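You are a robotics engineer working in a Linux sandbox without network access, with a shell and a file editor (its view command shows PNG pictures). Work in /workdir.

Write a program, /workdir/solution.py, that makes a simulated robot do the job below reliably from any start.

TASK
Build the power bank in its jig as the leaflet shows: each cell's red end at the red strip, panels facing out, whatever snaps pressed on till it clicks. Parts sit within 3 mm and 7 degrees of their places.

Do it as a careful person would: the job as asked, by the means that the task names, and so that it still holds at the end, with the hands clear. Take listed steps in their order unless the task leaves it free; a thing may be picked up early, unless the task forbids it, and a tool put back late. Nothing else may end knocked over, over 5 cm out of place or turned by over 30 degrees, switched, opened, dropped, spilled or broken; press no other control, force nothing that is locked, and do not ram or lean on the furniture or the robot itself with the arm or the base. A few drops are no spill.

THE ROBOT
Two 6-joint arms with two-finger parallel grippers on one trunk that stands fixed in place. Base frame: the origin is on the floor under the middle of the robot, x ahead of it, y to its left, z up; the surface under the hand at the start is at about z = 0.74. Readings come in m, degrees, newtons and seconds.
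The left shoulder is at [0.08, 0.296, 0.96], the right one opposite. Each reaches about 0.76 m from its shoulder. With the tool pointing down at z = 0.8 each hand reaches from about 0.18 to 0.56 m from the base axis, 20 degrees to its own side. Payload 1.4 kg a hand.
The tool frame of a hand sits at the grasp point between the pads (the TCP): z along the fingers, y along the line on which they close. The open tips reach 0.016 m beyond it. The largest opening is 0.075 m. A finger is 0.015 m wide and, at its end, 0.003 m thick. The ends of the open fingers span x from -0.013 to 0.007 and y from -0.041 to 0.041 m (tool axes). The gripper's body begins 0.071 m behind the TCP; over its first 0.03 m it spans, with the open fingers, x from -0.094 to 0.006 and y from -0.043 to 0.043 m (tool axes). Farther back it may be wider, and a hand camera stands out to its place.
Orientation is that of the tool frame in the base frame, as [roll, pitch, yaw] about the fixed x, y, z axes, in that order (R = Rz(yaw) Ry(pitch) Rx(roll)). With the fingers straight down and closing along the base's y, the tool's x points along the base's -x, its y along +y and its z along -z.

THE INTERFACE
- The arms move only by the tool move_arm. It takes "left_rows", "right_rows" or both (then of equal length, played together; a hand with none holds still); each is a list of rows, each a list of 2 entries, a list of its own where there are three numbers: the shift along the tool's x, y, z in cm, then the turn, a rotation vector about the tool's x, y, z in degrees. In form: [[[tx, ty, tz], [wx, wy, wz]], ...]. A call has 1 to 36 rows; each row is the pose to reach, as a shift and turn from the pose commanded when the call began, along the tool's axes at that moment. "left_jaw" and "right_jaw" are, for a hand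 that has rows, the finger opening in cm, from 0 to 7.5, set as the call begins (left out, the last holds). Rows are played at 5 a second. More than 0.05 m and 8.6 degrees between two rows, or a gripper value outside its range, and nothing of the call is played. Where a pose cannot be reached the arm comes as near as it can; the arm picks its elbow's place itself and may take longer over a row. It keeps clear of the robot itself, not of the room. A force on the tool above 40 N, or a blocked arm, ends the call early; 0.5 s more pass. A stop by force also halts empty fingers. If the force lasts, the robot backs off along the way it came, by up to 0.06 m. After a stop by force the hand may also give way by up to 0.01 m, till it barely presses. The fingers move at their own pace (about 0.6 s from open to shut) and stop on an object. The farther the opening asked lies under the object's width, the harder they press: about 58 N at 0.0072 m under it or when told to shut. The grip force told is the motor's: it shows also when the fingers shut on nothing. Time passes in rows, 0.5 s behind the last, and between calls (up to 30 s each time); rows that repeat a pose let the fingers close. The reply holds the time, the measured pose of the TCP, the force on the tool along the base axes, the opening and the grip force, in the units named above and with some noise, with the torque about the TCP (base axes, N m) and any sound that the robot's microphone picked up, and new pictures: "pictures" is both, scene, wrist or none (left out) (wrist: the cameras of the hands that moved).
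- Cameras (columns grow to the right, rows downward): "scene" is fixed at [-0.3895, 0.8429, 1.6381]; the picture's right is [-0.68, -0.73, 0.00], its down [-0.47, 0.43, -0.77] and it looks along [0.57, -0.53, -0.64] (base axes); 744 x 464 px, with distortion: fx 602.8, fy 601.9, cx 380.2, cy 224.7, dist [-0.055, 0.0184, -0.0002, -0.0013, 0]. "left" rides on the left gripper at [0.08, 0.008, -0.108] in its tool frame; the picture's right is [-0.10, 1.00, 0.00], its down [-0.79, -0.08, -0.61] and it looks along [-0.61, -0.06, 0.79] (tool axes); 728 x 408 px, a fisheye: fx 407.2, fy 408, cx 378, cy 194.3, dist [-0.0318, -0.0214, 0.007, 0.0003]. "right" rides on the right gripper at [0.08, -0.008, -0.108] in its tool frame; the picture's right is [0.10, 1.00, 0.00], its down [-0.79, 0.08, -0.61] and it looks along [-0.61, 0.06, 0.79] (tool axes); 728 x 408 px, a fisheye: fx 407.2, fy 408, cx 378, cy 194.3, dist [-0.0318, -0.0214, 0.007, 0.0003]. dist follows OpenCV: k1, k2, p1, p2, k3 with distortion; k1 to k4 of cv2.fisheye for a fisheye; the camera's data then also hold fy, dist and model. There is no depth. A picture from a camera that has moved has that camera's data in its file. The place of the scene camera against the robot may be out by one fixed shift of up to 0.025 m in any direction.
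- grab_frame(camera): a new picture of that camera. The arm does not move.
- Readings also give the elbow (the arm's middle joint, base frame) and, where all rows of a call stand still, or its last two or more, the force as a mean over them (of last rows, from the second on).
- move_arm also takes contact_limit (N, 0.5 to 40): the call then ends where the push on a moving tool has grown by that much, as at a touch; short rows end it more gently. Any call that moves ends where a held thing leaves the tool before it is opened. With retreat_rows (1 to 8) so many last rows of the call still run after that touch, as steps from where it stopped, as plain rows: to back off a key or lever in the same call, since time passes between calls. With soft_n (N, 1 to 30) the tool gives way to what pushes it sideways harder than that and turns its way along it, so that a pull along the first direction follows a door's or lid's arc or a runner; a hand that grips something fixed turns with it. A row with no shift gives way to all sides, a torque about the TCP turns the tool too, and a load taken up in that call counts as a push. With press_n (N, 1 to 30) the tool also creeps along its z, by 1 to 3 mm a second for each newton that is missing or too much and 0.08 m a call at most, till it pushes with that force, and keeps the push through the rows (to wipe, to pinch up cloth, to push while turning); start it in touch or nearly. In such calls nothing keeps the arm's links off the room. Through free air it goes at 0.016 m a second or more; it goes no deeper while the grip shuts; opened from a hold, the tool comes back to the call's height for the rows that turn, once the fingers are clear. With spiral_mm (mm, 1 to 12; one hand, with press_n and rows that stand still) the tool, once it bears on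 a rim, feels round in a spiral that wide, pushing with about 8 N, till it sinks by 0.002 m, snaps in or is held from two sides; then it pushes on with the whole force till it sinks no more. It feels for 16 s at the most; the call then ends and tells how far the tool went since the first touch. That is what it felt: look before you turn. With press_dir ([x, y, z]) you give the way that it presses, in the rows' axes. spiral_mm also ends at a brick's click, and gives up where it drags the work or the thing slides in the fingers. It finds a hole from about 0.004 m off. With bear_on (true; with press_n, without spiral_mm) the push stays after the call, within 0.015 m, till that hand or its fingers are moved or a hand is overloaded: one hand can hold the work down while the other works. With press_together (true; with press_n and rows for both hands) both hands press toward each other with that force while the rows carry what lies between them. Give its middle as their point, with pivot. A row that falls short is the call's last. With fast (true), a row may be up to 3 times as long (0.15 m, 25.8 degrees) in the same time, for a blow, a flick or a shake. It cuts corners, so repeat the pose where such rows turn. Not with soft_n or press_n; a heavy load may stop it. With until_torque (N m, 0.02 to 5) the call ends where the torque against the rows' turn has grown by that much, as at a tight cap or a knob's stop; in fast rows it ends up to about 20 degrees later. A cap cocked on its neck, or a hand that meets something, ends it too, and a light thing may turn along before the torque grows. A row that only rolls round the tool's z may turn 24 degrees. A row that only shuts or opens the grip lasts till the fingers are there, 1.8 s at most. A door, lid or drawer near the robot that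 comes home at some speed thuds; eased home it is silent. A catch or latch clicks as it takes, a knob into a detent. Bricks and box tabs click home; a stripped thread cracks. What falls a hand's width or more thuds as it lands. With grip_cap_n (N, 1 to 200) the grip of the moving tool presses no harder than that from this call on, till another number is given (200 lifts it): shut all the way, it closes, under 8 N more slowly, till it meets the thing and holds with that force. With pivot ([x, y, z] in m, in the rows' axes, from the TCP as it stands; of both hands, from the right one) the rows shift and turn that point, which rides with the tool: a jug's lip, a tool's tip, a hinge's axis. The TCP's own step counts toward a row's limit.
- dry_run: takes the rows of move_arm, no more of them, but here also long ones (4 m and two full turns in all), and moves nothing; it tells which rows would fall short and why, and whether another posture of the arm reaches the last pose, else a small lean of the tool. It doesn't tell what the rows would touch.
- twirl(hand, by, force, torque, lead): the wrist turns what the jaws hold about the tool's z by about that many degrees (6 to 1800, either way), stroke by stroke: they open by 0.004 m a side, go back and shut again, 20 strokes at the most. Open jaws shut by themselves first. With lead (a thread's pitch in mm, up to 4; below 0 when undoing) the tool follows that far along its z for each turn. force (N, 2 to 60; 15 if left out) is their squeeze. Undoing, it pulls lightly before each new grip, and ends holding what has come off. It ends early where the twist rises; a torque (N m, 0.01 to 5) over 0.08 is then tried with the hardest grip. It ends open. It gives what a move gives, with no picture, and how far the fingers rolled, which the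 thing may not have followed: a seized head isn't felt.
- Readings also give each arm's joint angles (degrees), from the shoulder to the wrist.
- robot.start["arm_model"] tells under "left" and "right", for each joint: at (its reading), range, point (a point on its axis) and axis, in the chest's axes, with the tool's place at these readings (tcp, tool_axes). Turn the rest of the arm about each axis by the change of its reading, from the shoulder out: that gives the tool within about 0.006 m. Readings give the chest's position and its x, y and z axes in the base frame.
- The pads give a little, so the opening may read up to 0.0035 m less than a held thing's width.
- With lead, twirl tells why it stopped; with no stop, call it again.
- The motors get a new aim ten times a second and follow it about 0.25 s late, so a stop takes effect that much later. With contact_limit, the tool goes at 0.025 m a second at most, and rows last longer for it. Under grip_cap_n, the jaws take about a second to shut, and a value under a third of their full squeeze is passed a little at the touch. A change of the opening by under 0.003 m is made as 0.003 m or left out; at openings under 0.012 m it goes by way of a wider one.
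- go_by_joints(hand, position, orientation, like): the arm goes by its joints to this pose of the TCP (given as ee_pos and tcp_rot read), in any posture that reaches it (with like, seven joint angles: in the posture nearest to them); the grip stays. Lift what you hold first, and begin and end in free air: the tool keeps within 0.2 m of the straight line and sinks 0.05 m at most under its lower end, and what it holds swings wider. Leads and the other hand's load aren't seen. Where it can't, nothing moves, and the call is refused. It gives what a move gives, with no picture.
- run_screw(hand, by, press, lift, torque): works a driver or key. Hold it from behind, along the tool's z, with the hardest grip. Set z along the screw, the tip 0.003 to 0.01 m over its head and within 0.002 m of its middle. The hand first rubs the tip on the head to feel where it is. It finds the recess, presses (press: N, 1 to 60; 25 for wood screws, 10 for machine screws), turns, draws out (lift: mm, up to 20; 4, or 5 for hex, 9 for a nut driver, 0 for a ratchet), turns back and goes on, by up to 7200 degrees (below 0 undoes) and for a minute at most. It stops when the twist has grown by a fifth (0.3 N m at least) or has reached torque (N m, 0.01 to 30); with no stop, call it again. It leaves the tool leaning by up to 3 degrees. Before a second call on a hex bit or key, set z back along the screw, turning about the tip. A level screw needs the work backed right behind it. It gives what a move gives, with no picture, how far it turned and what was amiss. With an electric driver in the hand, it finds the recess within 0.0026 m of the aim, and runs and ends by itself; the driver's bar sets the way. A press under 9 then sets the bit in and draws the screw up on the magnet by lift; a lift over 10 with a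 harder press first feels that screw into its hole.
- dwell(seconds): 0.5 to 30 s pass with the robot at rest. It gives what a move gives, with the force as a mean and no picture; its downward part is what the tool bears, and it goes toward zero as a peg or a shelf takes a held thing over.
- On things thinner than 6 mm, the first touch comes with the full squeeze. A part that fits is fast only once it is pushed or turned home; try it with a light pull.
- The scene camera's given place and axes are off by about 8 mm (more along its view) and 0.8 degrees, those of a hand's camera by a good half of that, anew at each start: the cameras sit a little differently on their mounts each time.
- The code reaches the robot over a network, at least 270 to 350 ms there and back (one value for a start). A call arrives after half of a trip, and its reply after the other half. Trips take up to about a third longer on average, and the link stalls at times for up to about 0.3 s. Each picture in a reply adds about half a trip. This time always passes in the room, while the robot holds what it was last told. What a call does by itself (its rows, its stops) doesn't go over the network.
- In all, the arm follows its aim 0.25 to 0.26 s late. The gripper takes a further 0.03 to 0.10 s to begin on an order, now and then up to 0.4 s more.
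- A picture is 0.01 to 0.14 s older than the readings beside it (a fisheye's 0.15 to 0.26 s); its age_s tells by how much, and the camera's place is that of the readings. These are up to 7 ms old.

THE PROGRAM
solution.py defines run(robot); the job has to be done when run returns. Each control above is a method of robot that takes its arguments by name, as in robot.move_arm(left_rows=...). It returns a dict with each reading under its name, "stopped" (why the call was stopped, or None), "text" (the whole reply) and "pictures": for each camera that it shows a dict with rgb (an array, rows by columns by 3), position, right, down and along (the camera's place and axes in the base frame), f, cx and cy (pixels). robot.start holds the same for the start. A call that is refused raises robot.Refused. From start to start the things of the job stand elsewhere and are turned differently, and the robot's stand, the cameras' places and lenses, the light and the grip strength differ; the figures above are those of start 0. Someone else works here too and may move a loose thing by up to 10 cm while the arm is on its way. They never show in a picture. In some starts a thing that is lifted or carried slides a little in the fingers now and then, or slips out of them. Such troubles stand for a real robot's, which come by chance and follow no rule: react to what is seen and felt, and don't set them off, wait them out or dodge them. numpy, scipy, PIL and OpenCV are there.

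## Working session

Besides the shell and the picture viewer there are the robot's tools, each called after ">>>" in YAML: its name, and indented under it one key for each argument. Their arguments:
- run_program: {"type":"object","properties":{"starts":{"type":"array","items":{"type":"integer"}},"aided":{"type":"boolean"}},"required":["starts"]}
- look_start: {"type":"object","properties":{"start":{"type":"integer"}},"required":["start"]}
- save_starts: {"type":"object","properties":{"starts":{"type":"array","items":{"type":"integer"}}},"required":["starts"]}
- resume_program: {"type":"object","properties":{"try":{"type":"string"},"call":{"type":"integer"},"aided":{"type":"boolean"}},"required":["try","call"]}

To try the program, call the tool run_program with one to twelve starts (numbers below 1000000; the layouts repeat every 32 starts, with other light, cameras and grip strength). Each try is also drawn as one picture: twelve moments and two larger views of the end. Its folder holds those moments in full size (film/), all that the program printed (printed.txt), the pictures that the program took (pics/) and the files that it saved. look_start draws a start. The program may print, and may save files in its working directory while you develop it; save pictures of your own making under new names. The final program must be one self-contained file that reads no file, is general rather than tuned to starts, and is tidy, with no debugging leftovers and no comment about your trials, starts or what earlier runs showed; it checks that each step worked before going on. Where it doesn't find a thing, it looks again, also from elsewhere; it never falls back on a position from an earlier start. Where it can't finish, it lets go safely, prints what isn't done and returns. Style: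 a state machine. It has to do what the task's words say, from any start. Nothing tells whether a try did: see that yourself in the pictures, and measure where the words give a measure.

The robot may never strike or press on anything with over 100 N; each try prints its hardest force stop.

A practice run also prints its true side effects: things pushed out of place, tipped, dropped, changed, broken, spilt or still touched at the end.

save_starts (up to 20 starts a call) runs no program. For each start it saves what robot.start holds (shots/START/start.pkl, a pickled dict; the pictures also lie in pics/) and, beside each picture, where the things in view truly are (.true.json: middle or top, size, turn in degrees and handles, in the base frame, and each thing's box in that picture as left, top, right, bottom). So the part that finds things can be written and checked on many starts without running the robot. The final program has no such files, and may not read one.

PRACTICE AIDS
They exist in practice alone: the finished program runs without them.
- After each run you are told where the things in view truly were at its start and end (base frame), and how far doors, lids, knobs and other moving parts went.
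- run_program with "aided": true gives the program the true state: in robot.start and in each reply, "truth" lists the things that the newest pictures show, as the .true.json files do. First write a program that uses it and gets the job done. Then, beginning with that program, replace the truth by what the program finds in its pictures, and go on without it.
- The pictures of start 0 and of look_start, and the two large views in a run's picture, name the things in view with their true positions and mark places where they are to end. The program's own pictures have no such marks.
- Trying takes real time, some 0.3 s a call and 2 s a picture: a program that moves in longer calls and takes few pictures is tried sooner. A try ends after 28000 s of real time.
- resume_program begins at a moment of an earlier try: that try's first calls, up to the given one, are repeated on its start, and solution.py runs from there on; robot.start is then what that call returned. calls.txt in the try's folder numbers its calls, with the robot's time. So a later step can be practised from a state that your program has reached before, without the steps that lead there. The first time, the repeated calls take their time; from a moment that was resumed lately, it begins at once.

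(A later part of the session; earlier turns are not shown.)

```bash
cd /workdir; cat src/m_job.py
```

```text
# ---------------------------------------------------------------- the job

# Where each hand looks from: x, distance from the middle line, z, turn outward, lean, opening.
LOOKOUTS = [(0.27, 0.39, 0.97, 24, -5, WIDE), (0.24, 0.26, 0.95, -10, -20, 0.045), (0.36, 0.18, 0.97, -10, -3, 0),
            (0.44, 0.18, 0.93, -3, 25, 0), (0.40, 0.50, 0.95, -20, 8, 0)]
SEARCH_GRID = [np.array([x, y, TABLE_Z]) for x in (0.27, 0.44, 0.61) for y in np.arange(-0.54, 0.64, 0.195)]
MOST_SETBACKS = 10          # in any one step
LOAD = 2.2                  # newtons with which a part bears on a ledge
SOFTNESS = 7.5 * MM         # how far the hand gives way sideways to a newton
IN_PADS = np.array([1, 0, 1, 0, 1, 0])      # the motions that flat pads leave to a part
GRASP_DOUBT = spread([1.8, 0.2, 1.3], [0.3, 1.5, 0.25])
SLIDE_DOUBT = spread([5, 0.2, 5], [0.3, 10, 0.25])


def lookout(arm, x, y, z, yaw, pitch):
    return pose(pointing(yaw * arm.side, pitch), (x, y * arm.side, z))


def parking(arm):
    return lookout(arm, 0.22, 0.52, 0.97, 35, 0)


def hover(T, height):
    """A pose from which the hand comes straight down on T, or along its fingers where it leans sideways."""
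    return shift(*unit(Z - T[2, 1] * T[:3, 1]) * height) @ T


@dataclass(eq=False)
class Step:
    """The building in of one part."""

    kind: Kind
    seat: np.ndarray
    part: Body = None           # once it has been let go in the seat
    done: bool = False          # whether it has been seen in place or, if it snaps, heard to click
    doubt: float = 1.0          # how likely it is to need a press
    taps: int = 0
    setbacks: float = 0.0


class Job:
    """The state machine: each state is a method that gives the next one."""

    def __init__(self, robot):
        self.rig, self.kinds = Rig(robot), kinds_in_order()
        self.scene = Scene(self.rig.arms)
        self.steps = [Step(kind, seat) for kind in self.kinds.values() for seat in kind.seats]
        self.step = self.steps[0]
        self.active = self.part = self.carry = self.last_seen = None
        self.frame = self.goal = self.taken = None
        self.rounds, self.snaps, self.pops, self.glances = 0, 0, 0, []

    def run(self, state):
        while state:
            try:
                state = state()
            except Halted:
                state = self.setback(self.recover)

    # ------------------------------------------------------------ helpers

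    @property
    def kind(self):
        return self.step.kind

    @property
    def arm(self):
        return self.carry.arm

    @property
    def floor(self):
        """The height above which the hands may move freely."""
        held = [arm.holding for arm in self.rig.arms]
        tops = [apply(body.pose, body.shape.corners)[:, 2].max() for body in self.scene.bodies() if body not in held]
        return max(tops + [TABLE_Z + 45 * MM]) + 15 * MM

    @property
    def clicked(self):
        """Whether something has snapped since the part was taken or touched."""
        return self.rig.snaps > self.snaps

    @property
    def unsnapped(self):
        """How many of the placed parts still have to snap."""
        return sum(bool(step.part and step.kind.guides.snap) for step in self.steps) - self.rig.snaps

    @property
    def pressable(self):
        """The steps with a placed part that snaps and is not under the lid."""
        lid = [step.kind.name for step in self.steps].index("lid")
        return [step for step in self.steps[lid if self.steps[lid].part else 0:] if step.part and step.kind.guides.snap]

    def setback(self, state, weight=1.0):
        """Goes on with that state, unless too much has gone wrong in this step."""
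        self.step.setbacks += weight
        if self.step.setbacks <= MOST_SETBACKS:
            return state
        return self.give_up if self.step.setbacks <= MOST_SETBACKS + 3 else self.report

    def planner(self, part):
        return Planner(self.scene, part, self.step.seat)

    def shun(self):
        """Makes the present grasp less likely to be chosen again."""
        self.part.shunned.append((self.arm, self.carry.index))

    def lose(self):
        """Forgets a part that is not where it was thought to be."""
        self.last_seen = self.part.place
        self.scene.parts.remove(self.part)
        self.part = None
        return self.setback(self.search)

    def travel(self, arm, T, jaw=None, margin=0.0):
        """Takes one hand to T, over all things, while the other keeps out of its way."""
        if self.active not in (None, arm):
            self.park()
        self.active, arm.bias, arm.jaw = arm, np.zeros(3), jaw or arm.opening
        T = shift(*off_plate(hand_points(T, arm.jaw))) @ T
        if arm.adrift:
            self.rig.play(arm, self.rig.line(arm, arm.pose_at(self.rig.raised(arm, arm.aim, self.floor)), 0.01))
            with suppress(Halted):
                self.rig.jump(arm, arm.aim)
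        self.rig.play(arm, self.rig.route(arm, T, self.floor + margin), jaw)

    def view_from(self, arm, T, jaw=None):
        self.travel(arm, T, jaw)
        return self.rig.look(arm)

    def park(self):
        if self.active:
            self.travel(self.active, parking(self.active), margin=0.03)
        self.active = None

    def look_at(self, point, distance=0.11):
        """A picture of that point, if a hand can get there."""
        arm, T = vantage(self.scene, self.rig.arms, point, distance)
        with suppress(Halted):
            if arm:
                view = self.view_from(arm, T, WIDE)
                self.scene.sight_fixtures(view)
                return view

    def housing_in(self, view):
        """The housing's pose as a picture shows it, or else as it is known."""
        frame = self.scene.sight(view, self.scene.housing)
        return self.scene.housing.pose if frame is None else frame

    def gripping(self, arm):
        """Whether the fingers are as far apart as the grasp should keep them."""
        width, askew = self.kind.grasps.widths[self.carry.index], 10 * MM * abs(self.carry.pick[2, 1])
        return -2.2 * MM - 0.05 * width < arm.opening - width < 0.2 * MM + 0.05 * width + askew

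    def gauge(self, view):
        """Finds how the part sits in the fingers. Since things behind it may mislead, a change has to suit
        the picture before as well; and since the hand shades the part, no shading is expected."""
        arm, shape, flat = view.arm, self.part.shape, np.zeros(3)
        self.part.pose = arm.held
        present, taken = inv(arm.grasp @ arm.mount), inv(self.taken @ arm.mount)
        others = self.scene.around(view, self.part)
        self.glances = self.glances[-1:] + [(view, others)]
        near = fit_shape(view, shape, taken, carried(GRASP_DOUBT, self.taken), flat, others)
        choices = [(present, 1.1), (between(present, near.T, 2)[0], 1.07), (near.T, 1.0)]
        if near.score < 0.5 and len(self.glances) > 1:
            slid = fit_shape(view, shape, taken, carried(SLIDE_DOUBT, self.taken), flat, others).T
            if shape.distance(apply(inv(arm.mount @ slid), PAD_POINTS)).min() < 0:
                choices.append((slid, 0.6))
        best = np.argmax([trust * sum(0.05 + support(picture, shape, T, flat, behind) for picture, behind in self.glances)
                          for T, trust in choices])
        arm.grasp = inv(arm.mount @ choices[best][0])
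        if best == 3:
            self.taken = self.taken @ from_twist(to_twist(inv(self.taken) @ arm.grasp) * IN_PADS)
        self.part.pose = arm.held

    def measure(self, view):
        """Fits the held part and the housing to one picture; gives whether the housing showed."""
        scene = self.scene
        self.gauge(view)
        frame = scene.sight(view, scene.housing)
        if frame is not None:
            self.frame = frame
        return frame is not None

    def tool_at(self, offset=(0, 0, 0, 0)):
        """The tool's pose that holds the part in its seat, moved by an offset (x, y, z, turn) in the housing's axes."""
        seat = shift(*self.goal[:3, 3] + offset[:3]) @ turn(Z, offset[3]) @ pose(self.goal[:3, :3])
        return self.frame @ seat @ self.arm.grasp

    def landing(self):
        """By how much the held part's foot is off its seat (x, y, z, turn) in the housing's axes,
        and the heights of its two ends."""
        held, kind = inv(self.frame) @ self.arm.held, self.kind
        points = kind.foot + np.vstack([0 * Z, kind.ends * (kind.axle is None)]) @ self.goal[:3, :3]
        misses = apply(held, points) - apply(self.goal, points)
        return np.r_[misses[0], wrap(heading(held) - heading(self.goal))], misses[1:, 2]

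    def touch_down(self, offset, within, tries):
        """Lowers the held part lightly till it lands near an offset (x, y) from its seat, and gives its landing."""
        arm, guides = self.arm, self.kind.guides
        for _ in range(tries):
            self.rig.hop(arm, self.tool_at(np.r_[offset, 0, 0]), guides.entry + 7 * MM, guides.ledge - 8 * MM)
            miss = self.landing()[0]
            arm.bias = arm.bias + 0.5 * self.frame[:3, :2] @ (offset - miss[:2])
            if norm(offset - miss[:2]) < within or self.clicked:
                break
        return miss

    def slide(self, offset, push=(0, 0)):
        """Pushes the held part along what it bears on, to an offset, and gives its landing."""
        foot = apply(inv(self.arm.grasp), self.kind.foot)
        self.rig.rub(self.arm, self.tool_at(offset), foot, LOAD, self.frame[:3, :2] @ push)
        return self.landing()

    def rub_in(self):
        """Sets the part down and rubs it to and fro, edging sideways, till it drops in; gives whether it did.
        The push that it takes each way is learnt from stroke to stroke."""
        guides = self.kind.guides
        start, *targets = guides.zigzag()
        miss, heights = self.slide(self.touch_down(start, 2.4 * MM, 3) * [1, 1, 1, 0])
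        ledge = heights - max(heights.mean() - guides.ledge - 3 * MM, 0)
        pushes = np.outer([1, -1], 0.5 * unit(guides.stroke))
        for count, target in enumerate(targets):
            drops = ledge - heights
            if self.clicked or heights.max() < guides.low or min(drops.mean(), drops.min() / 0.6) > guides.sink:
                return np.abs(miss[:2]).max() < 6 * MM
            if np.abs(miss[:2]).max() > 9 * MM:
                break
            miss, heights = self.slide(np.r_[target, miss[2], 0], pushes[count % 2])
            pushes[count % 2] += (0.6 * (target - miss[:2]) / SOFTNESS).clip(-0.4, 0.4)
            pushes = pushes.clip(-1 - 2 * (guides.stroke > 0), 1 + 2 * (guides.stroke > 0))
        return False

    def set_on(self):
        """Sets the part down till it lands on its seat; gives whether it did."""
        return norm(self.touch_down(np.zeros(2), 0.9 * MM, 8)[:2]) < 0.9 * MM or self.clicked

    def lay_down(self, goal):
        """Sets the held part on the table, so that it comes to rest at the goal."""
        arm = self.active
        tool = eased(goal @ arm.grasp)
        tool[2, 3] += TABLE_Z - apply(tool @ inv(arm.grasp), self.part.shape.points)[:, 2].min()
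        self.travel(arm, shift(z=14 * MM) @ tool)
        self.rig.hop(arm, tool, 11 * MM, -7 * MM)
        self.leave_at(goal)

    def touch(self, arm, T, tip):
        """Sets the shut fingertips lightly on what lies under them at the pose T."""
        self.rig.settle(arm, shift(z=7 * MM) @ T, tip, 0.8 * MM, 2.5 * MM, 3, 5 * MM)
        self.rig.hop(arm, T, 4 * MM, -7 * MM)

    def let_go(self):
        """Opens the fingers as far as there is room, and lifts them clear."""
        rig, arm = self.rig, self.active
        rig.relax(arm)
        shut = arm.opening
        jaws = np.minimum(shut + np.array([3.6, 4.8, 6.5, 9, 12]) * MM, WIDE)
        room = clearance(hand_points(np.tile(arm.pose, (len(jaws), 1, 1)), jaws), self.scene.bodies(arm.holding))
        jaw = jaws[np.minimum.accumulate(room) >= min(room[0] - 0.1 * MM, 1.5 * MM)][-1]
        for jaw in jaw, jaw + 3 * MM:
            rig.grip(arm, jaw)
            if arm.opening > shut + 2 * MM:
                break
        if shut + 2 * MM < arm.opening < jaw - 2.5 * MM:
            rig.grip(arm, arm.opening - 0.5 * MM)
        arm.holding = None
        rig.play(arm, rig.line(arm, hover(arm.pose, 22 * MM), 5 * MM))

    def leave_at(self, T):
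        """Notes where the active hand leaves the part."""
        self.part.pose, self.part.cov = T, spread(2, 4)
        self.part.pin(self.active, self.active.q)

    def fell_in(self, part):
        """Whether a part that snaps lies in a free seat already; if so, it counts as placed there."""
        for step in self.steps:
            misses = apply(part.pose, part.kind.ends) - apply(self.scene.housing.pose @ step.seat, part.kind.ends)
            if step.kind is part.kind and step.kind.guides.snap and not step.part and np.abs(misses).max() < 6 * MM:
                step.part, step.doubt, part.seat, self.last_seen = part, 1.0, step.seat, None
        return part.seat is not None

    def in_seat(self, view):
        """Whether a picture shows both ends of the placed part in their seat; None if it does not show the part.
        It may lean a little in its guides, and its distance from the camera tells least."""
        part, kind = self.part, self.kind
        seat = self.housing_in(view) @ part.seat
        self.leave_at(seat)
        part.cov = carried(spread([1.5, 1.5, 3], 2.5 + 2.5 * unit(np.abs(kind.ends[0]))), shift(*kind.foot))
        if self.scene.examine(view, part, least=FAINT)[0] > FAINT:
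            ends = apply(part.pose, kind.ends)
            misses, rays = ends - apply(seat, kind.ends), unit(ends - view.camera[:3, 3])
            misses -= rays * (rays * misses).sum(1, keepdims=True).clip(-3.5 * MM, 3.5 * MM)
            return np.linalg.norm(misses, axis=1).max() < 3 * MM and angle_between(part.pose[:3, 2], seat[:3, 2]) < 10 * DEG

    # ------------------------------------------------------------ states

    def overview(self):
        """Both hands look over the table; their cameras are gauged on the fingers, and all things are found."""
        rig, scene, views = self.rig, self.scene, []
        for arm in sorted(rig.arms, key=lambda arm: -abs(arm.pose[1, 3])):
            rig.jump(arm, arm.joints_for(parking(arm)))
        for arm in rig.arms:
            own = []
            for *spot, jaw in LOOKOUTS:
                rig.play(arm, rig.line(arm, shift(x=-0.01 * self.step.setbacks) @ lookout(arm, *spot), 0.035), jaw)
                own.append(rig.look(arm))
                own[-1].hidden[:] = 0
            rig.play(arm, rig.line(arm, parking(arm), 0.035))
            arm.mount = find_mount(arm.hand, [(view, view.opening) for view in own[:2]])[0]
            arm.wood = wood_colour([view.mask_fingers() for view in own])
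            views += own
        scene.find_housing(views)
        if not scene.housing:
            return self.setback(self.overview)
        scene.find_leaflet(views)
        scene.take_stock(views, self.kinds)
        return self.choose

    def choose(self):
        """Takes up the leaflet's next step; before a new kind of part, all that snaps has to have clicked."""
        waiting, pressable = [step for step in self.steps if not step.part], self.pressable
        if self.rig.pops > self.pops:
            self.pops, near = self.rig.pops, (self.scene.housing.pose @ self.step.seat)[:3, 3]
            for step in pressable:
                step.doubt = max(step.doubt, 0.9 * np.exp(-max(step.part.distance(near), 0) / 0.04))
        if pressable and not (waiting and pressable[-1].kind is waiting[0].kind):
            if self.unsnapped > 0 or any(step.doubt == 1 for step in pressable):
                self.step = max(pressable, key=lambda step: step.doubt)
                return self.tap
            for step in pressable:
                step.done, step.doubt = True, 0.01
                self.scene.merge(step.part)
        if not waiting:
            return self.finish
        self.step = waiting[0]
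        return self.plan

    def plan(self):
        """Picks the part, the hand and the grasp."""
        self.scene.refresh()
        loose, arms = self.scene.loose(self.kind), self.rig.arms
        planners = [self.planner(part) for part in [part for part in loose if self.scene.on_housing(part.place)] or loose]
        if not planners:
            return self.setback(self.search)
        carries = [planner.direct(planner.part.pose, arms) for planner in planners]
        if cheapest(carries).cost > DETOUR + 1:
            carries = [planner.plan(planner.part.pose, arms) for planner in planners]
        self.carry = cheapest(carries)
        self.part = planners[carries.index(self.carry)].part
        return self.inspect if np.isfinite(self.carry.cost) else self.draw_near

    def draw_near(self):
        """Drags a part that no grasp reaches to a better distance, with the fingertips hooked over its edge."""
        rig, scene, part = self.rig, self.scene, self.part
        out = min(((part.place - arm.base[:3, 3]) * [1, 1, 0] for arm in rig.arms), key=norm)
        way = unit(out) * np.sign(0.35 - norm(out))
        hook = part.hook(way)
        arm, T, tip, cost = fingertips_on(rig.arms, hook, scene.bodies(part), None, 0, range(-56, 57, 7))
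        if not (np.isfinite(cost) and scene.reexamine(self.view_from(arm, shift(z=30 * MM) @ T, WIDE), part)):
            return self.lose()
        if np.isfinite(self.planner(part).plan(part.pose, rig.arms).cost):
            return self.setback(self.plan, 0.5)
        T = shift(*part.hook(way) - hook) @ T
        self.travel(arm, shift(z=20 * MM) @ T, 0)
        self.touch(arm, T, tip)
        start = arm.pose
        for step in self.planner(part).drag(way):
            rig.rub(arm, shift(*step) @ start, tip, 2, 1.5 * way)
        self.leave_at(shift(*(arm.pose - start)[:2, 3]) @ part.pose)
        rig.play(arm, rig.line(arm, shift(z=20 * MM) @ arm.pose, 8 * MM))
        return self.setback(self.plan)

    def search(self):
        """Looks for a part of the next kind: where one was last seen, round that place, then all over the table."""
        scene, views = self.scene, []
        centre = scene.housing.place if self.last_seen is None else np.r_[self.last_seen[:2], TABLE_Z]
        near = [centre + 0.07 * way for way in (0 * X, -X, Y, X, -Y)] if self.last_seen is not None else []
        known = len(scene.loose(self.kind))
        for point in near + sorted(SEARCH_GRID, key=lambda point: norm(point - centre)):
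            view = self.look_at(point, 0.12 + 0.01 * (self.step.setbacks % 3))
            if view:
                views = views[-2:] + [view]
                scene.find(views, self.kind)
            if len(scene.loose(self.kind)) > known:
                scene.ground(scene.parts[-1])
                return self.choose if self.fell_in(scene.parts[-1]) else self.plan
        return self.plan

    def inspect(self):
        """Looks at the part from just above, and plans the grasp anew on what it sees."""
        part, scene = self.part, self.scene
        for _ in range(3):
            arm, planned = self.arm, self.carry.pick
            view = self.view_from(arm, hover(planned, 35 * MM + 0.25 * part.kind.size.max()), WIDE)
            scene.sight_fixtures(view)
            if not scene.reexamine(view, part):
                view = self.look_at(part.place)
                if not (view and scene.reexamine(view, part)):
                    return self.lose()
            if not self.step.taps and self.fell_in(part):
                return self.choose
            for other in scene.parts:
                if other is not part and other.seat is None and other.distance(part.place) < 0.05:
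                    scene.examine(view, other, 2)
            planner = self.planner(part)
            carry = planner.plan(part.pose, [arm])
            if carry.cost > self.carry.cost + 2:
                carry = planner.plan(part.pose, self.rig.arms)
            if not np.isfinite(carry.cost):
                return self.setback(self.plan)
            self.carry, moved = carry, to_twist(inv(planned) @ carry.pick)
            if carry.arm is arm and norm(moved[:3]) < 0.025 and norm(moved[3:]) < 22 * DEG:
                break
        return self.take

    def take(self):
        """Comes down over the part, shuts the fingers, makes sure that they hold it, and lifts it.
        It is set down again if the housing may have come up with it."""
        rig, arm, part, carry = self.rig, self.arm, self.part, self.carry
        self.travel(arm, hover(carry.pick, 26 * MM), carry.opening)
        rig.settle(arm, hover(carry.pick, 14 * MM), PAD, 1 * MM, 2.5 * MM, 3, 4 * MM)
        rig.settle(arm, carry.pick, PAD, 0.8 * MM, 0.8 * MM, 5)
        miss = to_twist(inv(carry.pick) @ arm.pose)
        rig.grip(arm, 0)
        if not self.gripping(arm):
            rig.grip(arm, carry.opening)
            rig.play(arm, rig.line(arm, hover(arm.pose, 24 * MM), 5 * MM))
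            self.shun()
            return self.setback(self.plan)
        arm.holding, part.anchor, askew = part, None, inv(part.pose) @ arm.pose
        arm.grasp = self.taken = part.kind.grasps.poses[carry.index] @ from_twist(miss * IN_PADS)
        self.frame, self.goal = self.scene.housing.pose, inv(self.scene.housing.pose) @ carry.goal
        self.rounds, self.snaps, self.glances = 0, rig.snaps, []
        bed, gripped, inside = part.pose, arm.pose, self.scene.on_housing(part.place) and part.place[2] < TABLE_Z + 36 * MM
        rig.play(arm, rig.line(arm, hover(arm.pose, 24 * MM), 4 * MM) + [arm.joints_for(hover(arm.pose, 45 * MM))])
        view = rig.look(arm)
        if inside and self.scene.sight(view, self.scene.housing) is None:
            rig.settle(arm, gripped, PAD, 1 * MM, 1.5 * MM, 3)
            self.leave_at(bed)
            self.let_go()
            self.shun()
            return self.setback(self.plan)
        if arm.opening > part.kind.grasps.widths[carry.index] + 1 * MM:
            arm.grasp = askew
            return self.setback(self.put_aside, 0.5)
        self.gauge(view)
        return self.bring if carry.final else self.put_down

    def put_down(self):
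        """Lays the part on the table, to take it another way."""
        self.lay_down(self.carry.goal)
        self.let_go()
        return self.setback(self.plan, 0.5)

    def put_aside(self):
        """Gives up a grasp with which the part would not go in."""
        goal = self.planner(self.part).aside(self.arm) if self.kind.stands else None
        if goal is None:
            return self.bring if self.carry.final else self.put_down
        self.shun()
        self.carry.goal, self.carry.final = goal, False
        return self.put_down

    def bring(self):
        """Holds the part over its seat, and sees both in one picture."""
        arm, entry = self.arm, self.kind.guides.entry
        if self.kind.stands and self.rounds == 0 and arm.leeway(self.tool_at((0, 0, entry + 6 * MM, 0))) < 0:
            self.rounds += 1
            return self.setback(self.put_aside)
        seen = self.measure(self.view_from(arm, self.tool_at((0, 0, entry + 14 * MM, 0))))
        if arm.empty:
            return self.setback(self.recover)
        if not seen:
            asides = np.array([self.tool_at((x, y, entry + 30 * MM, 0)) for x, y in ((0, -0.075), (0.04, -0.075), (0, 0.06))])
            asides = asides[np.isfinite(reach_costs(arm, asides))]
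            if any(self.measure(self.view_from(arm, aside)) for aside in asides) or len(asides):
                self.travel(arm, self.tool_at((0, 0, entry + 14 * MM, 0)))
        grasp = arm.grasp
        self.rig.settle(arm, self.tool_at((0, 0, entry + 6 * MM, 0)), inv(grasp)[:3, 3], 0.8 * MM, 2.5 * MM, 3)
        self.measure(self.rig.look(arm))
        return self.insert if np.abs(apply(inv(grasp) @ arm.grasp, PAD) - PAD).max() < 3 * MM else self.setback(self.bring)

    def insert(self):
        """Brings the part into its guides and works it down in them."""
        guides = self.kind.guides
        if not (self.rub_in() if guides.sink else self.set_on()):
            self.rounds += 1
            return self.release if self.clicked else self.setback(self.bring if self.rounds % 3 else self.put_aside)
        miss = self.landing()[0]
        if guides.snap == "held":
            self.rig.press(self.arm, PAD, self.snaps)
            self.rounds += 1
            if not self.clicked and self.rounds < 3:
                return self.setback(self.bring)
        elif miss[2] > guides.home + 1.5 * MM:
            for way in BOTH:
                miss = self.slide(miss - [0, 0, 2 * MM, 0], 0.7 * way * unit(guides.stroke))[0]
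        return self.release

    def release(self):
        """Lets the part go in its seat."""
        step, part = self.step, self.part
        self.leave_at(self.frame @ self.goal)
        step.part, step.doubt, step.taps, part.seat, self.last_seen = part, 1.0, 0, self.goal, None
        self.let_go()
        if not self.kind.guides.snap:
            return self.check
        if self.clicked:
            step.done, step.doubt = True, 0.2 if self.kind.guides.snap == "held" else 1.0
        return self.choose

    def tap(self):
        """Presses a placed part home with the shut fingertips."""
        rig, step, known = self.rig, self.step, self.scene.housing.pose
        top = apply(known @ step.seat, step.kind.shape.bounds[1] * Z)
        arm, T, tip, _ = fingertips_on(rig.arms, top, self.scene.bodies(step.part), self.active, step.taps)
        self.part, self.snaps, step.taps, step.doubt = step.part, rig.snaps, step.taps + 1, step.doubt / 2
        T = self.housing_in(self.view_from(arm, shift(z=20 * MM) @ T, 0)) @ inv(known) @ T
        self.touch(arm, T, tip)
        rig.press(arm, tip, self.snaps - (self.unsnapped <= 0))
        rig.play(arm, rig.line(arm, shift(z=20 * MM) @ T, 8 * MM))
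        if self.clicked or self.unsnapped <= 0:
            step.done, step.doubt = True, 0.01
            return self.choose
        return self.setback(self.choose if step.done else self.check)

    def check(self):
        """Looks whether the part lies in its seat; if it does not, or will not click, it is taken out again."""
        step, part, arm = self.step, self.part, self.active
        seated = self.in_seat(self.view_from(arm, hover(arm.pose, 28 * MM), WIDE))
        for side in () if seated else (0.04, -0.03):
            view = self.look_at(apply(self.scene.housing.pose @ step.seat, side * unit(step.seat[:3, 3] * [1, 1, 0])), 0.08)
            seated = self.in_seat(view) if view else seated
            if seated:
                break
        if not self.kind.guides.snap:
            step.done = bool(seated)
        elif seated and step.taps < 2:
            return self.choose
        elif seated is not None and not np.isfinite(self.planner(part).plan(part.pose, self.rig.arms).cost):
            return self.choose
        if step.done:
            return self.choose
        step.part = part.seat = None
        return self.setback(self.plan)

    def recover(self):
        """Sorts things out after a move that ended early."""
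        arm, step = self.active, self.step
        if not self.scene.housing:
            return self.overview
        if not (arm and arm.holding):
            if step.part:
                return self.choose if step.done or self.kind.guides.snap else self.check
            if self.part and self.carry.arm:
                self.shun()
            return self.plan
        self.part.pose = arm.held
        self.rig.play(arm, [arm.aim] * 4)
        if arm.empty and not step.part:
            arm.holding = None
            return self.lose()
        if step.part or self.clicked:
            return self.release
        self.rounds += 1
        return self.put_aside if self.rounds > 1 else self.bring if self.carry.final else self.put_down

    def give_up(self):
        """Lays down what the hand holds, and takes the hands away."""
        arm = self.active
        if arm and arm.holding:
            goal = None if self.step.part or self.clicked else self.planner(self.part).aside(arm)
            if goal is not None:
                self.lay_down(goal)
            self.let_go()
        return self.finish

    def finish(self):
        self.park()
        return self.report

    def report(self):
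        left = [step.kind.name for step in self.steps if not step.done]
        if self.unsnapped > 0:
            left.append(f"{self.unsnapped} placed but not snapped")
        print("Not done: " + ", ".join(left) if left else "The power bank is built.")


def run(robot):
    job = Job(robot)
    job.run(job.overview)
```

```bash
cd /workdir; cat src/i_scene.py; cat src/h_find.py
```

```text
CELL_TRAY_HOLDS = [("red strip", 0, 0, 17), ("black strip", 0, -46, 17)]
PART_TRAY_HOLDS = [("bar", 5, 75, 18.3), ("bar", 5, 123, 18.3), ("port panel", -65, 0, 20.5), ("circuit board", 0, 0, 20.7),
                   ("lamp panel", -115, 0, 20.5)]
FAINT, FAIR, GOOD = 0.28, 0.38, 0.45    # matches that do for a part in its seat, where it is expected, and for a new find


class Scene:
    """What is known to be on the table."""

    def __init__(self, arms):
        self.survey = Survey(arms)
        self.housing, self.jig, self.leaflet = None, Body(jig_shape(), None), None
        self.trays, self.holders, self.parts, self.merged = [], [], [], []
        self.tray_kinds = [(cell_tray_shape(), CELL_TRAY_HOLDS), (part_tray_shape(), PART_TRAY_HOLDS)]

    def bodies(self, but=None):
        fixed = [self.housing, self.jig] if self.housing else []
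        return [body for body in fixed + self.trays + self.parts if body is not but]

    def around(self, view, body):
        """The other bodies that may cover or back this one in a picture, with their poses in the camera."""
        reach, to_camera = norm(body.shape.bounds[1] - body.shape.bounds[0]) / 2 + 0.04, inv(view.camera)
        return [(other.shape, to_camera @ other.pose) for other in self.bodies(body)
                if other.pose is not None and other.distance(body.place) < reach]

    def taken(self, view, hues, also=()):
        """The pixels that known parts account for, and those of the housing if it has one of these hues."""
        mask, alike = np.zeros(view.hidden.shape, bool), bool({"pale", "black", "red"} & set(hues))
        for body in [self.housing] * alike + self.parts + self.merged + list(also):
            mask |= hull_mask(view, body.shape, inv(view.camera) @ body.pose, 2.5 * MM)
        return mask

    def gaps(self, points):
        """How high each point is over the table or a tray."""
        under = points * [1, 1, 0] + (TABLE_Z + 4 * MM) * Z
        return points[..., 2] - TABLE_Z - 8 * MM * sum(tray.distance(under) < -1.5 * MM for tray in self.trays)

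    def on_housing(self, point):
        return self.housing.distance(np.r_[point[:2], TABLE_Z + 7 * MM]) < 3 * MM

    def loose(self, kind):
        return [part for part in self.parts if part.kind is kind and part.seat is None]

    def missing(self, kind):
        return len(kind.seats) - sum(part.kind is kind for part in self.parts + self.merged)

    def holder(self, part):
        """The pose of the tray's holder in which a part stands, if any."""
        for kind, tray, at in self.holders:
            offset = apply(inv(tray.pose @ at), part.place)
            if kind is part.kind and norm(offset[:2]) < 14 * MM and part.pose[2, 2] > 0.93:
                return tray.pose @ at

    def sight(self, view, fixture, least=0.0):
        """Finds a fixed thing in a picture and learns from it; gives its pose if it shows well."""
        prior, cov = self.survey.prior(view, fixture)
        if prior[2, 3] < 0.05 or norm(prior[:3, 3]) > 0.58:
            return None
        fit = fit_shape(view, fixture.shape, prior, cov, view.up, self.around(view, fixture))
        if fit.count < 80 or fit.score < max(least, 0.2 + 22 / fit.count) or fit.cost > 40:
            return None
        self.survey.learn(view, fixture, fit)
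        self.refresh()
        return view.camera @ fit.T

    def sight_fixtures(self, view):
        for fixture in self.survey.fixtures:
            near = fixture.distance(view.arm.pose_at(view.q)[:3, 3]) < 0.15
            if near and self.sight(view, fixture, 0.4) is None and fixture in self.trays:
                self.follow(view, fixture)

    def follow(self, view, tray):
        """Finds a tray again if it has been pushed."""
        prior = inv(view.camera) @ tray.pose
        fit = fit_shape(view, tray.shape, prior, spread([15, 15, 2], [0.6, 0.6, 4]), view.up, self.around(view, tray))
        if fit.count > 250 and fit.score > 0.5 and norm((fit.T - prior)[:3, 3]) > 6 * MM:
            self.survey.forget(tray)
            self.survey.learn(view, tray, fit)
            self.refresh()

    def merge(self, part):
        """Makes a part that has snapped on the housing one body with it; the lid covers all that is in it."""
        lid = part.kind.name == "lid"
        if part in self.parts and part.kind.name != "display":
            shape = part.shape.joined(gloom_shape()) if part.kind.name == "cell" else part.shape
            self.housing.shape = closed_shape() if lid else self.housing.shape.joined(shape, part.seat[:3, 3])
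            self.merged += [other for other in self.parts if other is part or lid and other.seat is not None]
            self.parts = [other for other in self.parts if other not in self.merged]

    def refresh(self):
        """Keeps all things where the survey now puts them."""
        self.jig.pose = self.housing.pose
        for part in self.parts + self.merged:
            if part.seat is not None:
                part.pose = self.housing.pose @ part.seat
            elif part.anchor:
                arm, q, held = part.anchor
                part.pose = arm.pose_at(q) @ held
        for arm in self.survey.arms:
            if arm.holding:
                arm.holding.pose = arm.held

    def adopt(self, fixture, views, fits):
        """Takes a fixed thing into the survey, from fits (merit, view, fit) and then from the other pictures."""
        fits = sorted(fits, key=lambda entry: -entry[0])
        fixture.pose, used = fits[0][1].camera @ fits[0][2].T, []
        self.survey.add(fixture)
        for merit, view, fit in fits:
            if merit > 0.7 * fits[0][0] and view not in used and self.survey.surprise(view, fixture, fit) < 30:
                self.survey.learn(view, fixture, fit)
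                self.refresh()
                used.append(view)
        for _ in range(2):
            for view in sorted(views, key=lambda view: off_centre(view, fixture.place)):
                if view not in used and self.sight(view, fixture, 0.47) is not None:
                    used.append(view)

    def find_housing(self, views):
        shape, fits = housing_shape(), []
        for view in views:
            nothing = np.zeros(view.hidden.shape, bool)
            for points in stains(view, "pale", nothing, TABLE_Z + 15 * MM, 0.003, 0.04):
                placing = inv(view.camera) @ best_placing(view, shape, "pale", np.eye(4), TABLE_Z, points, nothing)
                for prior in placing, placing @ HALF_TURN:
                    cov = spread([9, 6, 5], [3, 3, 4]) + along_ray(prior, 25)
                    fit = fit_shape(view, shape, prior, cov, view.up, [(self.jig.shape, prior)])
                    fits.append((fit.merit * min(1, fit.count / 400), view, fit))
        if any(merit > 0.45 for merit, _, _ in fits):
            self.housing = Body(shape, None)
            self.adopt(self.housing, views, fits)

    def find_leaflet(self, views):
        """The leaflet's stand is the large pale thing behind the housing; all behind its foot is kept clear of."""
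        frame, feet = self.housing.pose, []
        for view in views:
            pale = (hue_map(view) == HUES.index("pale")) & (view.hidden == 0) & ~self.taken(view, ["pale"])
            pale = cv2.morphologyEx(pale.astype(np.uint8), cv2.MORPH_OPEN, np.ones((3, 25), np.uint8))
            x, y, _ = apply(inv(frame), on_level(view, np.argwhere(pale)[:, ::-1], TABLE_Z)).T
            behind = np.sort(y[(abs(x) < 0.25) & (0.12 < y) & (y < 0.4)])
            if len(behind) > 500:
                feet.append(behind[100])
        if feet:
            lean = shift(y=np.median(feet) - 10 * MM) @ turn(X, -10 * DEG)
            self.leaflet = Body(Shape([(-330, 330, 0, 300, -10, 300, WHITE)], step=50), frame @ lean)

    def find_tray(self, views, shape, holders):
        """Looks for a tray under the parts that stand in its holders: (kind, x, y) in millimetres."""
        fits = []
        for kind, x, y in holders:
            for part in self.loose(kind):
                view = min(views, key=lambda view: off_centre(view, part.place))
                for twin in kind.twins:
                    level = pose(rot(Z * heading(part.pose @ twin)), (*part.place[:2], TABLE_Z))
                    tray = Body(shape, level @ shift(-x * MM, -y * MM))
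                    cov = carried(spread([3, 3, 5], 2), shift(x * MM, y * MM))
                    fit = fit_shape(view, shape, inv(view.camera) @ tray.pose, cov, view.up, self.around(view, tray), 1)
                    fits.append((fit.merit * min(1, fit.count / 200), view, fit))
        best = max(fits, key=lambda entry: entry[0], default=(0,))
        if best[0] > 0.3:
            self.trays.append(Body(shape, None))
            self.adopt(self.trays[-1], views, [best])
            return self.trays[-1]

    def examine(self, view, part, mm=1.0, least=FAIR):
        """Fits a loose part to a picture. Gives how well it matched, and how much the picture has to say."""
        prior, others = inv(view.camera) @ part.pose, self.around(view, part)
        if prior[2, 3] < 0.05 or norm(prior[:3, 3]) > 0.65:
            return 0.0, 0.0
        shown = likeness(view, part.shape, prior, others)[1]
        if shown < 0.35:
            return 0.0, 0.0
        fit = fit_shape(view, part.shape, prior, part.cov + view.arm_doubt(prior, mm, 0.3 * mm), view.up, others)
        match = np.sqrt(max(fit.merit, 0) * likeness(view, part.shape, fit.T, others)[0])
        match *= part.kind.likelihood(view.camera @ fit.T) + 0.5 * hollowness(view, part.shape, fit.T)
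        if match > least:
            part.pose = view.camera @ fit.T
            part.cov = 4 * fit.cov + spread(0.4, 0.6) + along_ray(fit.T, 15 * norm(fit.T[:3, 3]))
            part.pin(view.arm, view.q)
        return match, shown * min(1, 0.25 / norm(prior[:3, 3])) ** 2

    def reexamine(self, view, part):
        """Whether a picture shows the part about where it was, lying in any way; brings its pose up to date."""
        rivals = [Body(part.shape, part.pose, part.kind, part.cov + spread(6, 8))]
        match = self.examine(view, part, 2)[0]
        if match < 0.75 and not (self.holder(part) is not None and match > GOOD):
            self.parts.remove(part)
            taken = self.taken(view, part.kind.hues)
            rivals += [Body(part.shape, shift(*part.place) @ guise, part.kind, spread(3, 10)) for guise in part.kind.guises]
            rivals = [(rival, self.examine(view, rival)[0]) for rival in rivals]
            rivals += [self.candidate(view, part.kind, hue, points, taken) for hue, points in self.patches(view, part.kind, taken)
                       if np.abs(points - part.place).max(1).min() < 15 * MM]
            rival, rival_match = max(rivals, key=lambda entry: entry[1])
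            if rival_match > max(match + 0.06, GOOD) and rival.distance(part.place) < 25 * MM:
                part.pose, part.cov, part.anchor, match = rival.pose, rival.cov, rival.anchor, rival_match
                self.ground(part)
                self.examine(view, part)
            self.parts.append(part)
        if match > FAIR:
            self.orient([view], part)
            self.ground(part)
            self.parts = [other for other in self.parts if other is part or other.seat is not None or other.distance(part.place) > 0]
        return match > FAIR

    def rise(self, part):
        """How much higher than its pose a part likeliest lies; None where it clearly rests on another thing."""
        lifts, lean = np.arange(-15, 30) * MM, part.pose[:3, :3] @ part.cov[:3, :3] @ part.pose[2, :3]
        points = apply(part.pose, part.shape.points[::2]) + np.outer(lifts, lean / lean[2])[:, None]
        gaps = self.gaps(points).min(1)
        best = np.argmin((gaps / (1.2 * MM)).clip(None, 3) ** 2 + lifts ** 2 / lean[2])
        return lifts[best] - gaps[best] if gaps[best] < 3.6 * MM else None

    def ground(self, part):
        """Lays a part on its holder, the tray or the table."""
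        if self.on_housing(part.place):
            return
        holder, up = self.holder(part), part.pose[2, :3]
        flat = max((rest[2, :3] for rest in part.kind.rests), key=lambda axis: axis @ up)
        if holder is not None or angle_between(flat, up) < part.kind.levels:
            part.constrain(np.c_[np.zeros((3, 3)), skew(up)], flat - up, 0.2 * DEG)
        rise = self.rise(part) if holder is None else holder[2, 3] - part.place[2]
        if rise is not None:
            part.constrain(np.r_[part.pose[2, :3], np.zeros(3)][None], [rise], 1.0 * MM)
        if holder is not None and len(part.kind.twins) == 1 and part.pose[:3, 0] @ holder[:3, 0] < 0:
            part.pose, part.cov = part.pose @ HALF_TURN, carried(part.cov, HALF_TURN)
        part.pin(*part.anchor[:2])

    def patches(self, view, kind, taken):
        """The patches of colour that may belong to a part of that kind."""
        return [(hue, points) for hue in kind.hues
                for points in stains(view, hue, taken, TABLE_Z + 12 * MM, kind.area, 60 * kind.area)]

    def candidate(self, view, kind, hue, points, taken):
        """The pose of a part of that kind that best explains a patch of colour."""
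        best, best_match = None, 0.0
        for rest, floor in product(kind.rests, (9, 16, 23) if self.on_housing(np.median(points, 0)) else (6,)):
            height = TABLE_Z + floor * MM + kind.half_height(rest)
            part = Body(kind.shape, best_placing(view, kind.shape, hue, rest, height, points, taken), kind)
            part.cov = carried(spread(2, 5 if kind.axle is None else [12, 12, 4]), inv(rest)) + along_ray(inv(view.camera) @ part.pose, 9)
            match = self.examine(view, part)[0]
            if match > best_match:
                best, best_match = part, match
        return best, best_match

    def orient(self, views, part):
        """Turns a part into another pose of the same outline, if the pictures show its marks that way."""
        seen = [(view, inv(view.camera) @ part.pose) for view in views]
        votes = [sum(contest(view, part.shape, T, T @ flip) for view, T in seen) for flip in part.kind.flips]
        if min(votes, default=0) < -0.25:
            flip = part.kind.flips[np.argmin([vote - part.kind.likelihood(part.pose @ flip)
                                              for vote, flip in zip(votes, part.kind.flips)])]
            part.pose, part.cov = part.pose @ flip, carried(part.cov, inv(flip))
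            part.pin(*part.anchor[:2])

    def confirm(self, views, part):
        """Fits a part to the pictures that should show it best; gives how well they bear it out."""
        nearest = sorted(views, key=lambda view: -off_centre(view, part.place))[-4:]
        looks = np.array([self.examine(view, part, 2.5) for view in nearest[-1:] + nearest])[1:]
        self.orient([view for view, (match, _) in zip(nearest, looks) if match > GOOD], part)
        return looks[:, 0] @ looks[:, 1] / (looks[:, 1].sum() + 0.02)

    def find(self, views, kind, guesses=()):
        """Adds the parts of a kind that are not known yet, as far as the pictures show them."""
        found = [Body(kind.shape, T, kind, spread(2, 1.5)) for T in guesses]
        merits, tried = [self.confirm(views, part) for part in found], set()
        for view in views * 2:
            if sum(merit > 0.55 for merit in merits) >= self.missing(kind) + (not guesses):
                break
            taken = self.taken(view, kind.hues, [part for part, merit in zip(found, merits) if merit > GOOD])
            for hue, points in self.patches(view, kind, taken):
                mark = (view, tuple(points.mean(0).round(2)))
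                if mark in tried or self.leaflet and self.leaflet.distance(np.median(points, 0)) < 0:
                    continue
                tried.add(mark)
                part, match = self.candidate(view, kind, hue, points, taken)
                if match > GOOD:
                    found.append(part)
                    merits.append(self.confirm(views, part))
        for merit, part in sorted(zip(merits, found), key=lambda entry: -entry[0]):
            apart = all(other.distance(part.place) > 0 for other in self.parts)
            if merit > GOOD and apart and self.missing(kind):
                self.parts.append(part)

    def take_stock(self, views, kinds):
        """Finds the parts that are still missing, and the trays that some of them come in."""
        for name in "lid", "bar", "cell", "red strip", "black strip", "port panel":
            if self.missing(kinds[name]):
                self.find(views, kinds[name])
        for shape, holders in self.tray_kinds[:]:
            tray = self.find_tray(views, shape, [(kinds[name], x, y) for name, x, y, _ in holders])
            if tray:
                self.tray_kinds.remove((shape, holders))
                for name, *place in holders:
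                    self.holders.append((kinds[name], tray, shift(*np.array(place) * MM)))
                    if self.missing(kinds[name]):
                        self.find(views, kinds[name], [tray.pose @ self.holders[-1][2]])
        for kind in kinds.values():
            if self.missing(kind):
                self.find(views, kind)
        for part in self.parts:
            if part.seat is None:
                self.ground(part)


def off_centre(view, point):
    """Smaller for the pictures that show a point nearer and more in their middle."""
    seen = apply(inv(view.camera), point)
    return norm(seen) * (1 + angle_between(seen, np.array([0, -0.15, 1]))) + (not view.shows(view.project(seen), 30))


# ---------------------------------------------------------------- finding things by their colour

HUES = ["other", "green", "blue", "red", "yellow", "orange", "pale", "black"]
HUE_OF = {GREEN: "green", DARK_GREEN: "green", BLUE: "blue", GLOW: "blue", DIGIT: "blue", RED: "red",
          BORE: "red", YELLOW: "yellow", ORANGE: "orange", WHITE: "pale", GREY: "pale", FLOOR: "pale", METAL: "pale",
          LAMP_RIM: "pale", BLACK: "black", SCREEN: "black"}
WORK_AREA = np.array([(0.13, -0.68), (1.2, 0.76)])


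def chroma(rgb):
    logs = np.log(rgb.astype(np.float32) + 4)
    return np.stack([logs[..., 0] - logs[..., 1], logs[..., 1] - logs[..., 2], logs.mean(-1)], -1)


def wood_colour(views):
    """The table's colour as this camera shows it: the white balance for all its pictures."""
    values = np.vstack([chroma(view.rgb[::4, ::4])[view.hidden[::4, ::4] == 0] for view in views])
    return np.median(values[(abs(values[:, 0] - 0.33) < 0.22) & (abs(values[:, 1] - 0.52) < 0.28)], 0)


def hue_map(view):
    if view.hues is None:
        u, v, light = np.moveaxis(chroma(cv2.GaussianBlur(view.rgb, (0, 0), 0.7)) - view.arm.wood, -1, 0)
        tests = [(u < -0.55) & (v > -0.17), (u < -0.35) & (v < -0.6) & (light > -1.3), u > 0.62, (v > 0.55) & (u < 0.08),
                 (v > 0.35) & (u > 0.22), (u < -0.09) & (v < -0.16) & (light > -0.9), (light < -0.9) & (u < 0.08) & (v < 0.05)]
        view.hues = np.select(tests, range(1, len(HUES))).astype(np.uint8)
    return view.hues


def hues_of(colours):
    hues = np.zeros(len(colours), np.uint8)
    for colour, hue in HUE_OF.items():
        hues[(colours == colour).all(1)] = HUES.index(hue)
    return hues


def hues_at(view, pixels):
    u, v = np.round(pixels[..., 0]).astype(int), np.round(pixels[..., 1]).astype(int)
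    return hue_map(view)[v.clip(0, view.height - 1), u.clip(0, view.width - 1)]


def on_level(view, pixels, height):
    camera = view.camera
    rays = view.rays(pixels.astype(float)) @ camera[:3, :3].T
    return camera[:3, 3] + rays * ((height - camera[2, 3]) / np.minimum(rays[:, 2], -0.05))[:, None]


def hull_mask(view, shape, T, margin):
    """The pixels within a margin of the outline of a shape at the pose T in the camera."""
    mask = np.zeros_like(view.hidden)
    seen = apply(T, shape.points)
    pixels = view.project(seen[seen[:, 2] > 0.02])
    if len(pixels):
        cv2.fillConvexPoly(mask, cv2.convexHull(np.round(pixels).astype(np.int32)), 1)
        mask = cv2.dilate(mask, np.ones((2 * int(margin * view.focal[0] / norm(T[:3, 3]) + 3) + 1,) * 2, np.uint8))
    return mask > 0


def stains(view, hue, taken, height, least, most=1.0):
    """Table points of each patch of that hue that is not taken and whose area lies between the limits."""
    mask = (hue_map(view) == HUES.index(hue)) & (view.hidden == 0) & ~taken
    _, labels, stats, _ = cv2.connectedComponentsWithStats(cv2.dilate(mask.astype(np.uint8), np.ones((5, 5), np.uint8)))
    for label in np.flatnonzero(stats[1:, cv2.CC_STAT_AREA] > 70) + 1:
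        points = on_level(view, np.argwhere(mask & (labels == label))[:, ::-1], height)
        middle = np.median(points, 0)
        range_ = norm(middle - view.camera[:3, 3])
        inside = (middle[:2] > WORK_AREA[0]).all() and (middle[:2] < WORK_AREA[1]).all()
        if inside and range_ < 0.7 and least < len(points) * (range_ / view.focal[0]) ** 2 < most:
            yield points


def stencil(shape, rest):
    """Points on the top of a resting shape with their hues, and points round it."""
    corners = apply(rest, shape.points)
    low, high = corners.min(0), corners.max(0)
    draws = np.random.default_rng(0).uniform(low, high, (300, 3))
    eye, turned = 10 * Z, inv(rest)
    rays = unit(draws * [1, 1, 0] - eye)
    depth, colour, _ = shape.cast(apply(turned, eye), rays @ rest[:3, :3])
    hues = hues_of(colour)
    chosen = np.flatnonzero(np.isfinite(depth) & (hues > 0))[:60]
    tops = eye + rays[chosen] * (depth[chosen, None] + min(3 * MM, (high - low).min() / 2))
    around = unit(np.random.default_rng(1).normal(size=(30, 2)))
    around = around / np.abs(around).max(1, keepdims=True) * (high[:2] + 7 * MM)
    return tops, hues[chosen], np.c_[around, np.zeros(30)]


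def best_placing(view, shape, hue, rest, height, points, taken):
    """The place and turn in which a resting shape best covers a patch of colour."""
    tops, hues, around = stencil(shape, rest)
    probes = np.vstack([tops, around])
    rng, to_camera = np.random.default_rng(0), inv(view.camera)
    main = np.linalg.eigh(np.cov(points[:, :2].T))[1][:, 1]
    yaws = np.r_[rng.uniform(0, 2 * np.pi, 600), np.arctan2(main[1], main[0]) + rng.integers(0, 4, 300) * np.pi / 2]
    anchors = tops[rng.integers(0, len(tops), len(yaws))]
    turned = (anchors[:, 0] + 1j * anchors[:, 1]) * np.exp(1j * yaws)
    trials = np.c_[points[rng.integers(0, len(points), len(yaws)), :2] - np.c_[turned.real, turned.imag], yaws]
    for step in (6, 4, 2.5, 1.5, 1):
        flat = (probes[:, 0] + 1j * probes[:, 1]) * np.exp(1j * trials[:, 2:]) + trials[:, :1] + 1j * trials[:, 1:2]
        pixels = view.project(apply(to_camera, np.stack(np.broadcast_arrays(flat.real, flat.imag, probes[:, 2] + height), -1)))
        found, shown = hues_at(view, pixels), view.shows(pixels)
        u, v = np.round(pixels).astype(int).transpose(2, 0, 1)
        shown &= ~taken[v.clip(0, view.height - 1), u.clip(0, view.width - 1)]
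        n = len(tops)
        votes = (np.where(found[:, :n] == hues, 1, -0.5) * shown[:, :n]).mean(1)
        votes -= 0.5 * ((found[:, n:] == HUES.index(hue)) & shown[:, n:]).mean(1)
        best = trials[np.argsort(-votes)[:30]]
        sizes = step * MM * np.array([1, 1, 1 / np.abs(tops[:, :2]).max()])
        trials = np.vstack([best, np.repeat(best, 10, 0) + rng.normal(size=(300, 3)) * sizes])
    return pose(rot(Z * best[0, 2]), (*best[0, :2], height)) @ rest


def painted(view, shape, T, pixels):
    """The hue that a shape at the pose T in the camera gives each pixel, and its distance there.
    Steep pale faces take on the table's colour, so they count for nothing."""
    depth, colour, normal = shape.cast(inv(T)[:3, 3], view.rays(pixels) @ T[:3, :3])
    hues = hues_of(colour)
    hues[(hues == HUES.index("pale")) & (normal @ (view.up @ T[:3, :3]) < 0.5)] = 0
    return hues, depth


def pixels_over(view, shape, T, margin=0):
    corners = view.project(apply(T, shape.points))
    return np.random.default_rng(0).uniform(corners.min(0) - margin, corners.max(0) + margin, (2000, 2))


def likeness(view, shape, T, others=()):
    """How well the picture's colours agree with a shape at the pose T in the camera, and how much of it shows."""
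    pixels = pixels_over(view, shape, T, 6)
    hues, depth = painted(view, shape, T, pixels)
    behind = render(others, view.rays(pixels), Z)[0]
    shown = (hues > 0) & view.shows(pixels) & (behind > depth - MM)
    if shown.sum() < 5:
        return 0.0, 0.0
    found = hues_at(view, pixels)
    beside = found[np.isinf(depth) & np.isinf(behind) & view.shows(pixels)]
    clutter = np.isin(beside, [np.bincount(hues[shown]).argmax(), HUES.index("pale")]).sum() / (len(beside) + 20)
    return (found[shown] == hues[shown]).mean() * min(1, 1.25 - clutter) ** 2, shown.sum() / (hues > 0).sum()


def hollowness(view, shape, T):
    """Above zero where the picture is darker than round about at the shape's bore, below zero where it is not."""
    pixels = pixels_over(view, shape, T)
    _, colour, normal = shape.cast(inv(T)[:3, 3], view.rays(pixels) @ T[:3, :3])
    bore, red = (colour == BORE).all(1), view.sample(view.rgb, pixels[None])[0, :, 0] + 4.0
    rim = (normal[:, 2] < -0.9) & ~bore
    return np.clip(np.log(np.median(red[rim]) / np.median(red[bore])) - 0.2, -0.2, 0.3) if bore.sum() > 50 else 0.0


def contest(view, shape, T, rival):
    """From 1 to -1: how far the marks on a shape speak for its pose T in the camera rather than the rival pose."""
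    pixels = pixels_over(view, shape, T)
    hues = np.array([painted(view, shape, at, pixels)[0] for at in (T, rival)])
    marks = (hues > 0) & (hues != HUES.index("pale")) & (hues[0] != hues[1]) & view.shows(pixels)
    votes = (np.where(hues == hues_at(view, pixels), 1, -1) * marks).sum(1)
    bores = 2 * (hollowness(view, shape, T) - hollowness(view, shape, rival))
    return bores + (votes[0] - votes[1]) / (marks.sum() + 100 * len(pixels) / np.ptp(pixels, axis=0).prod())
```

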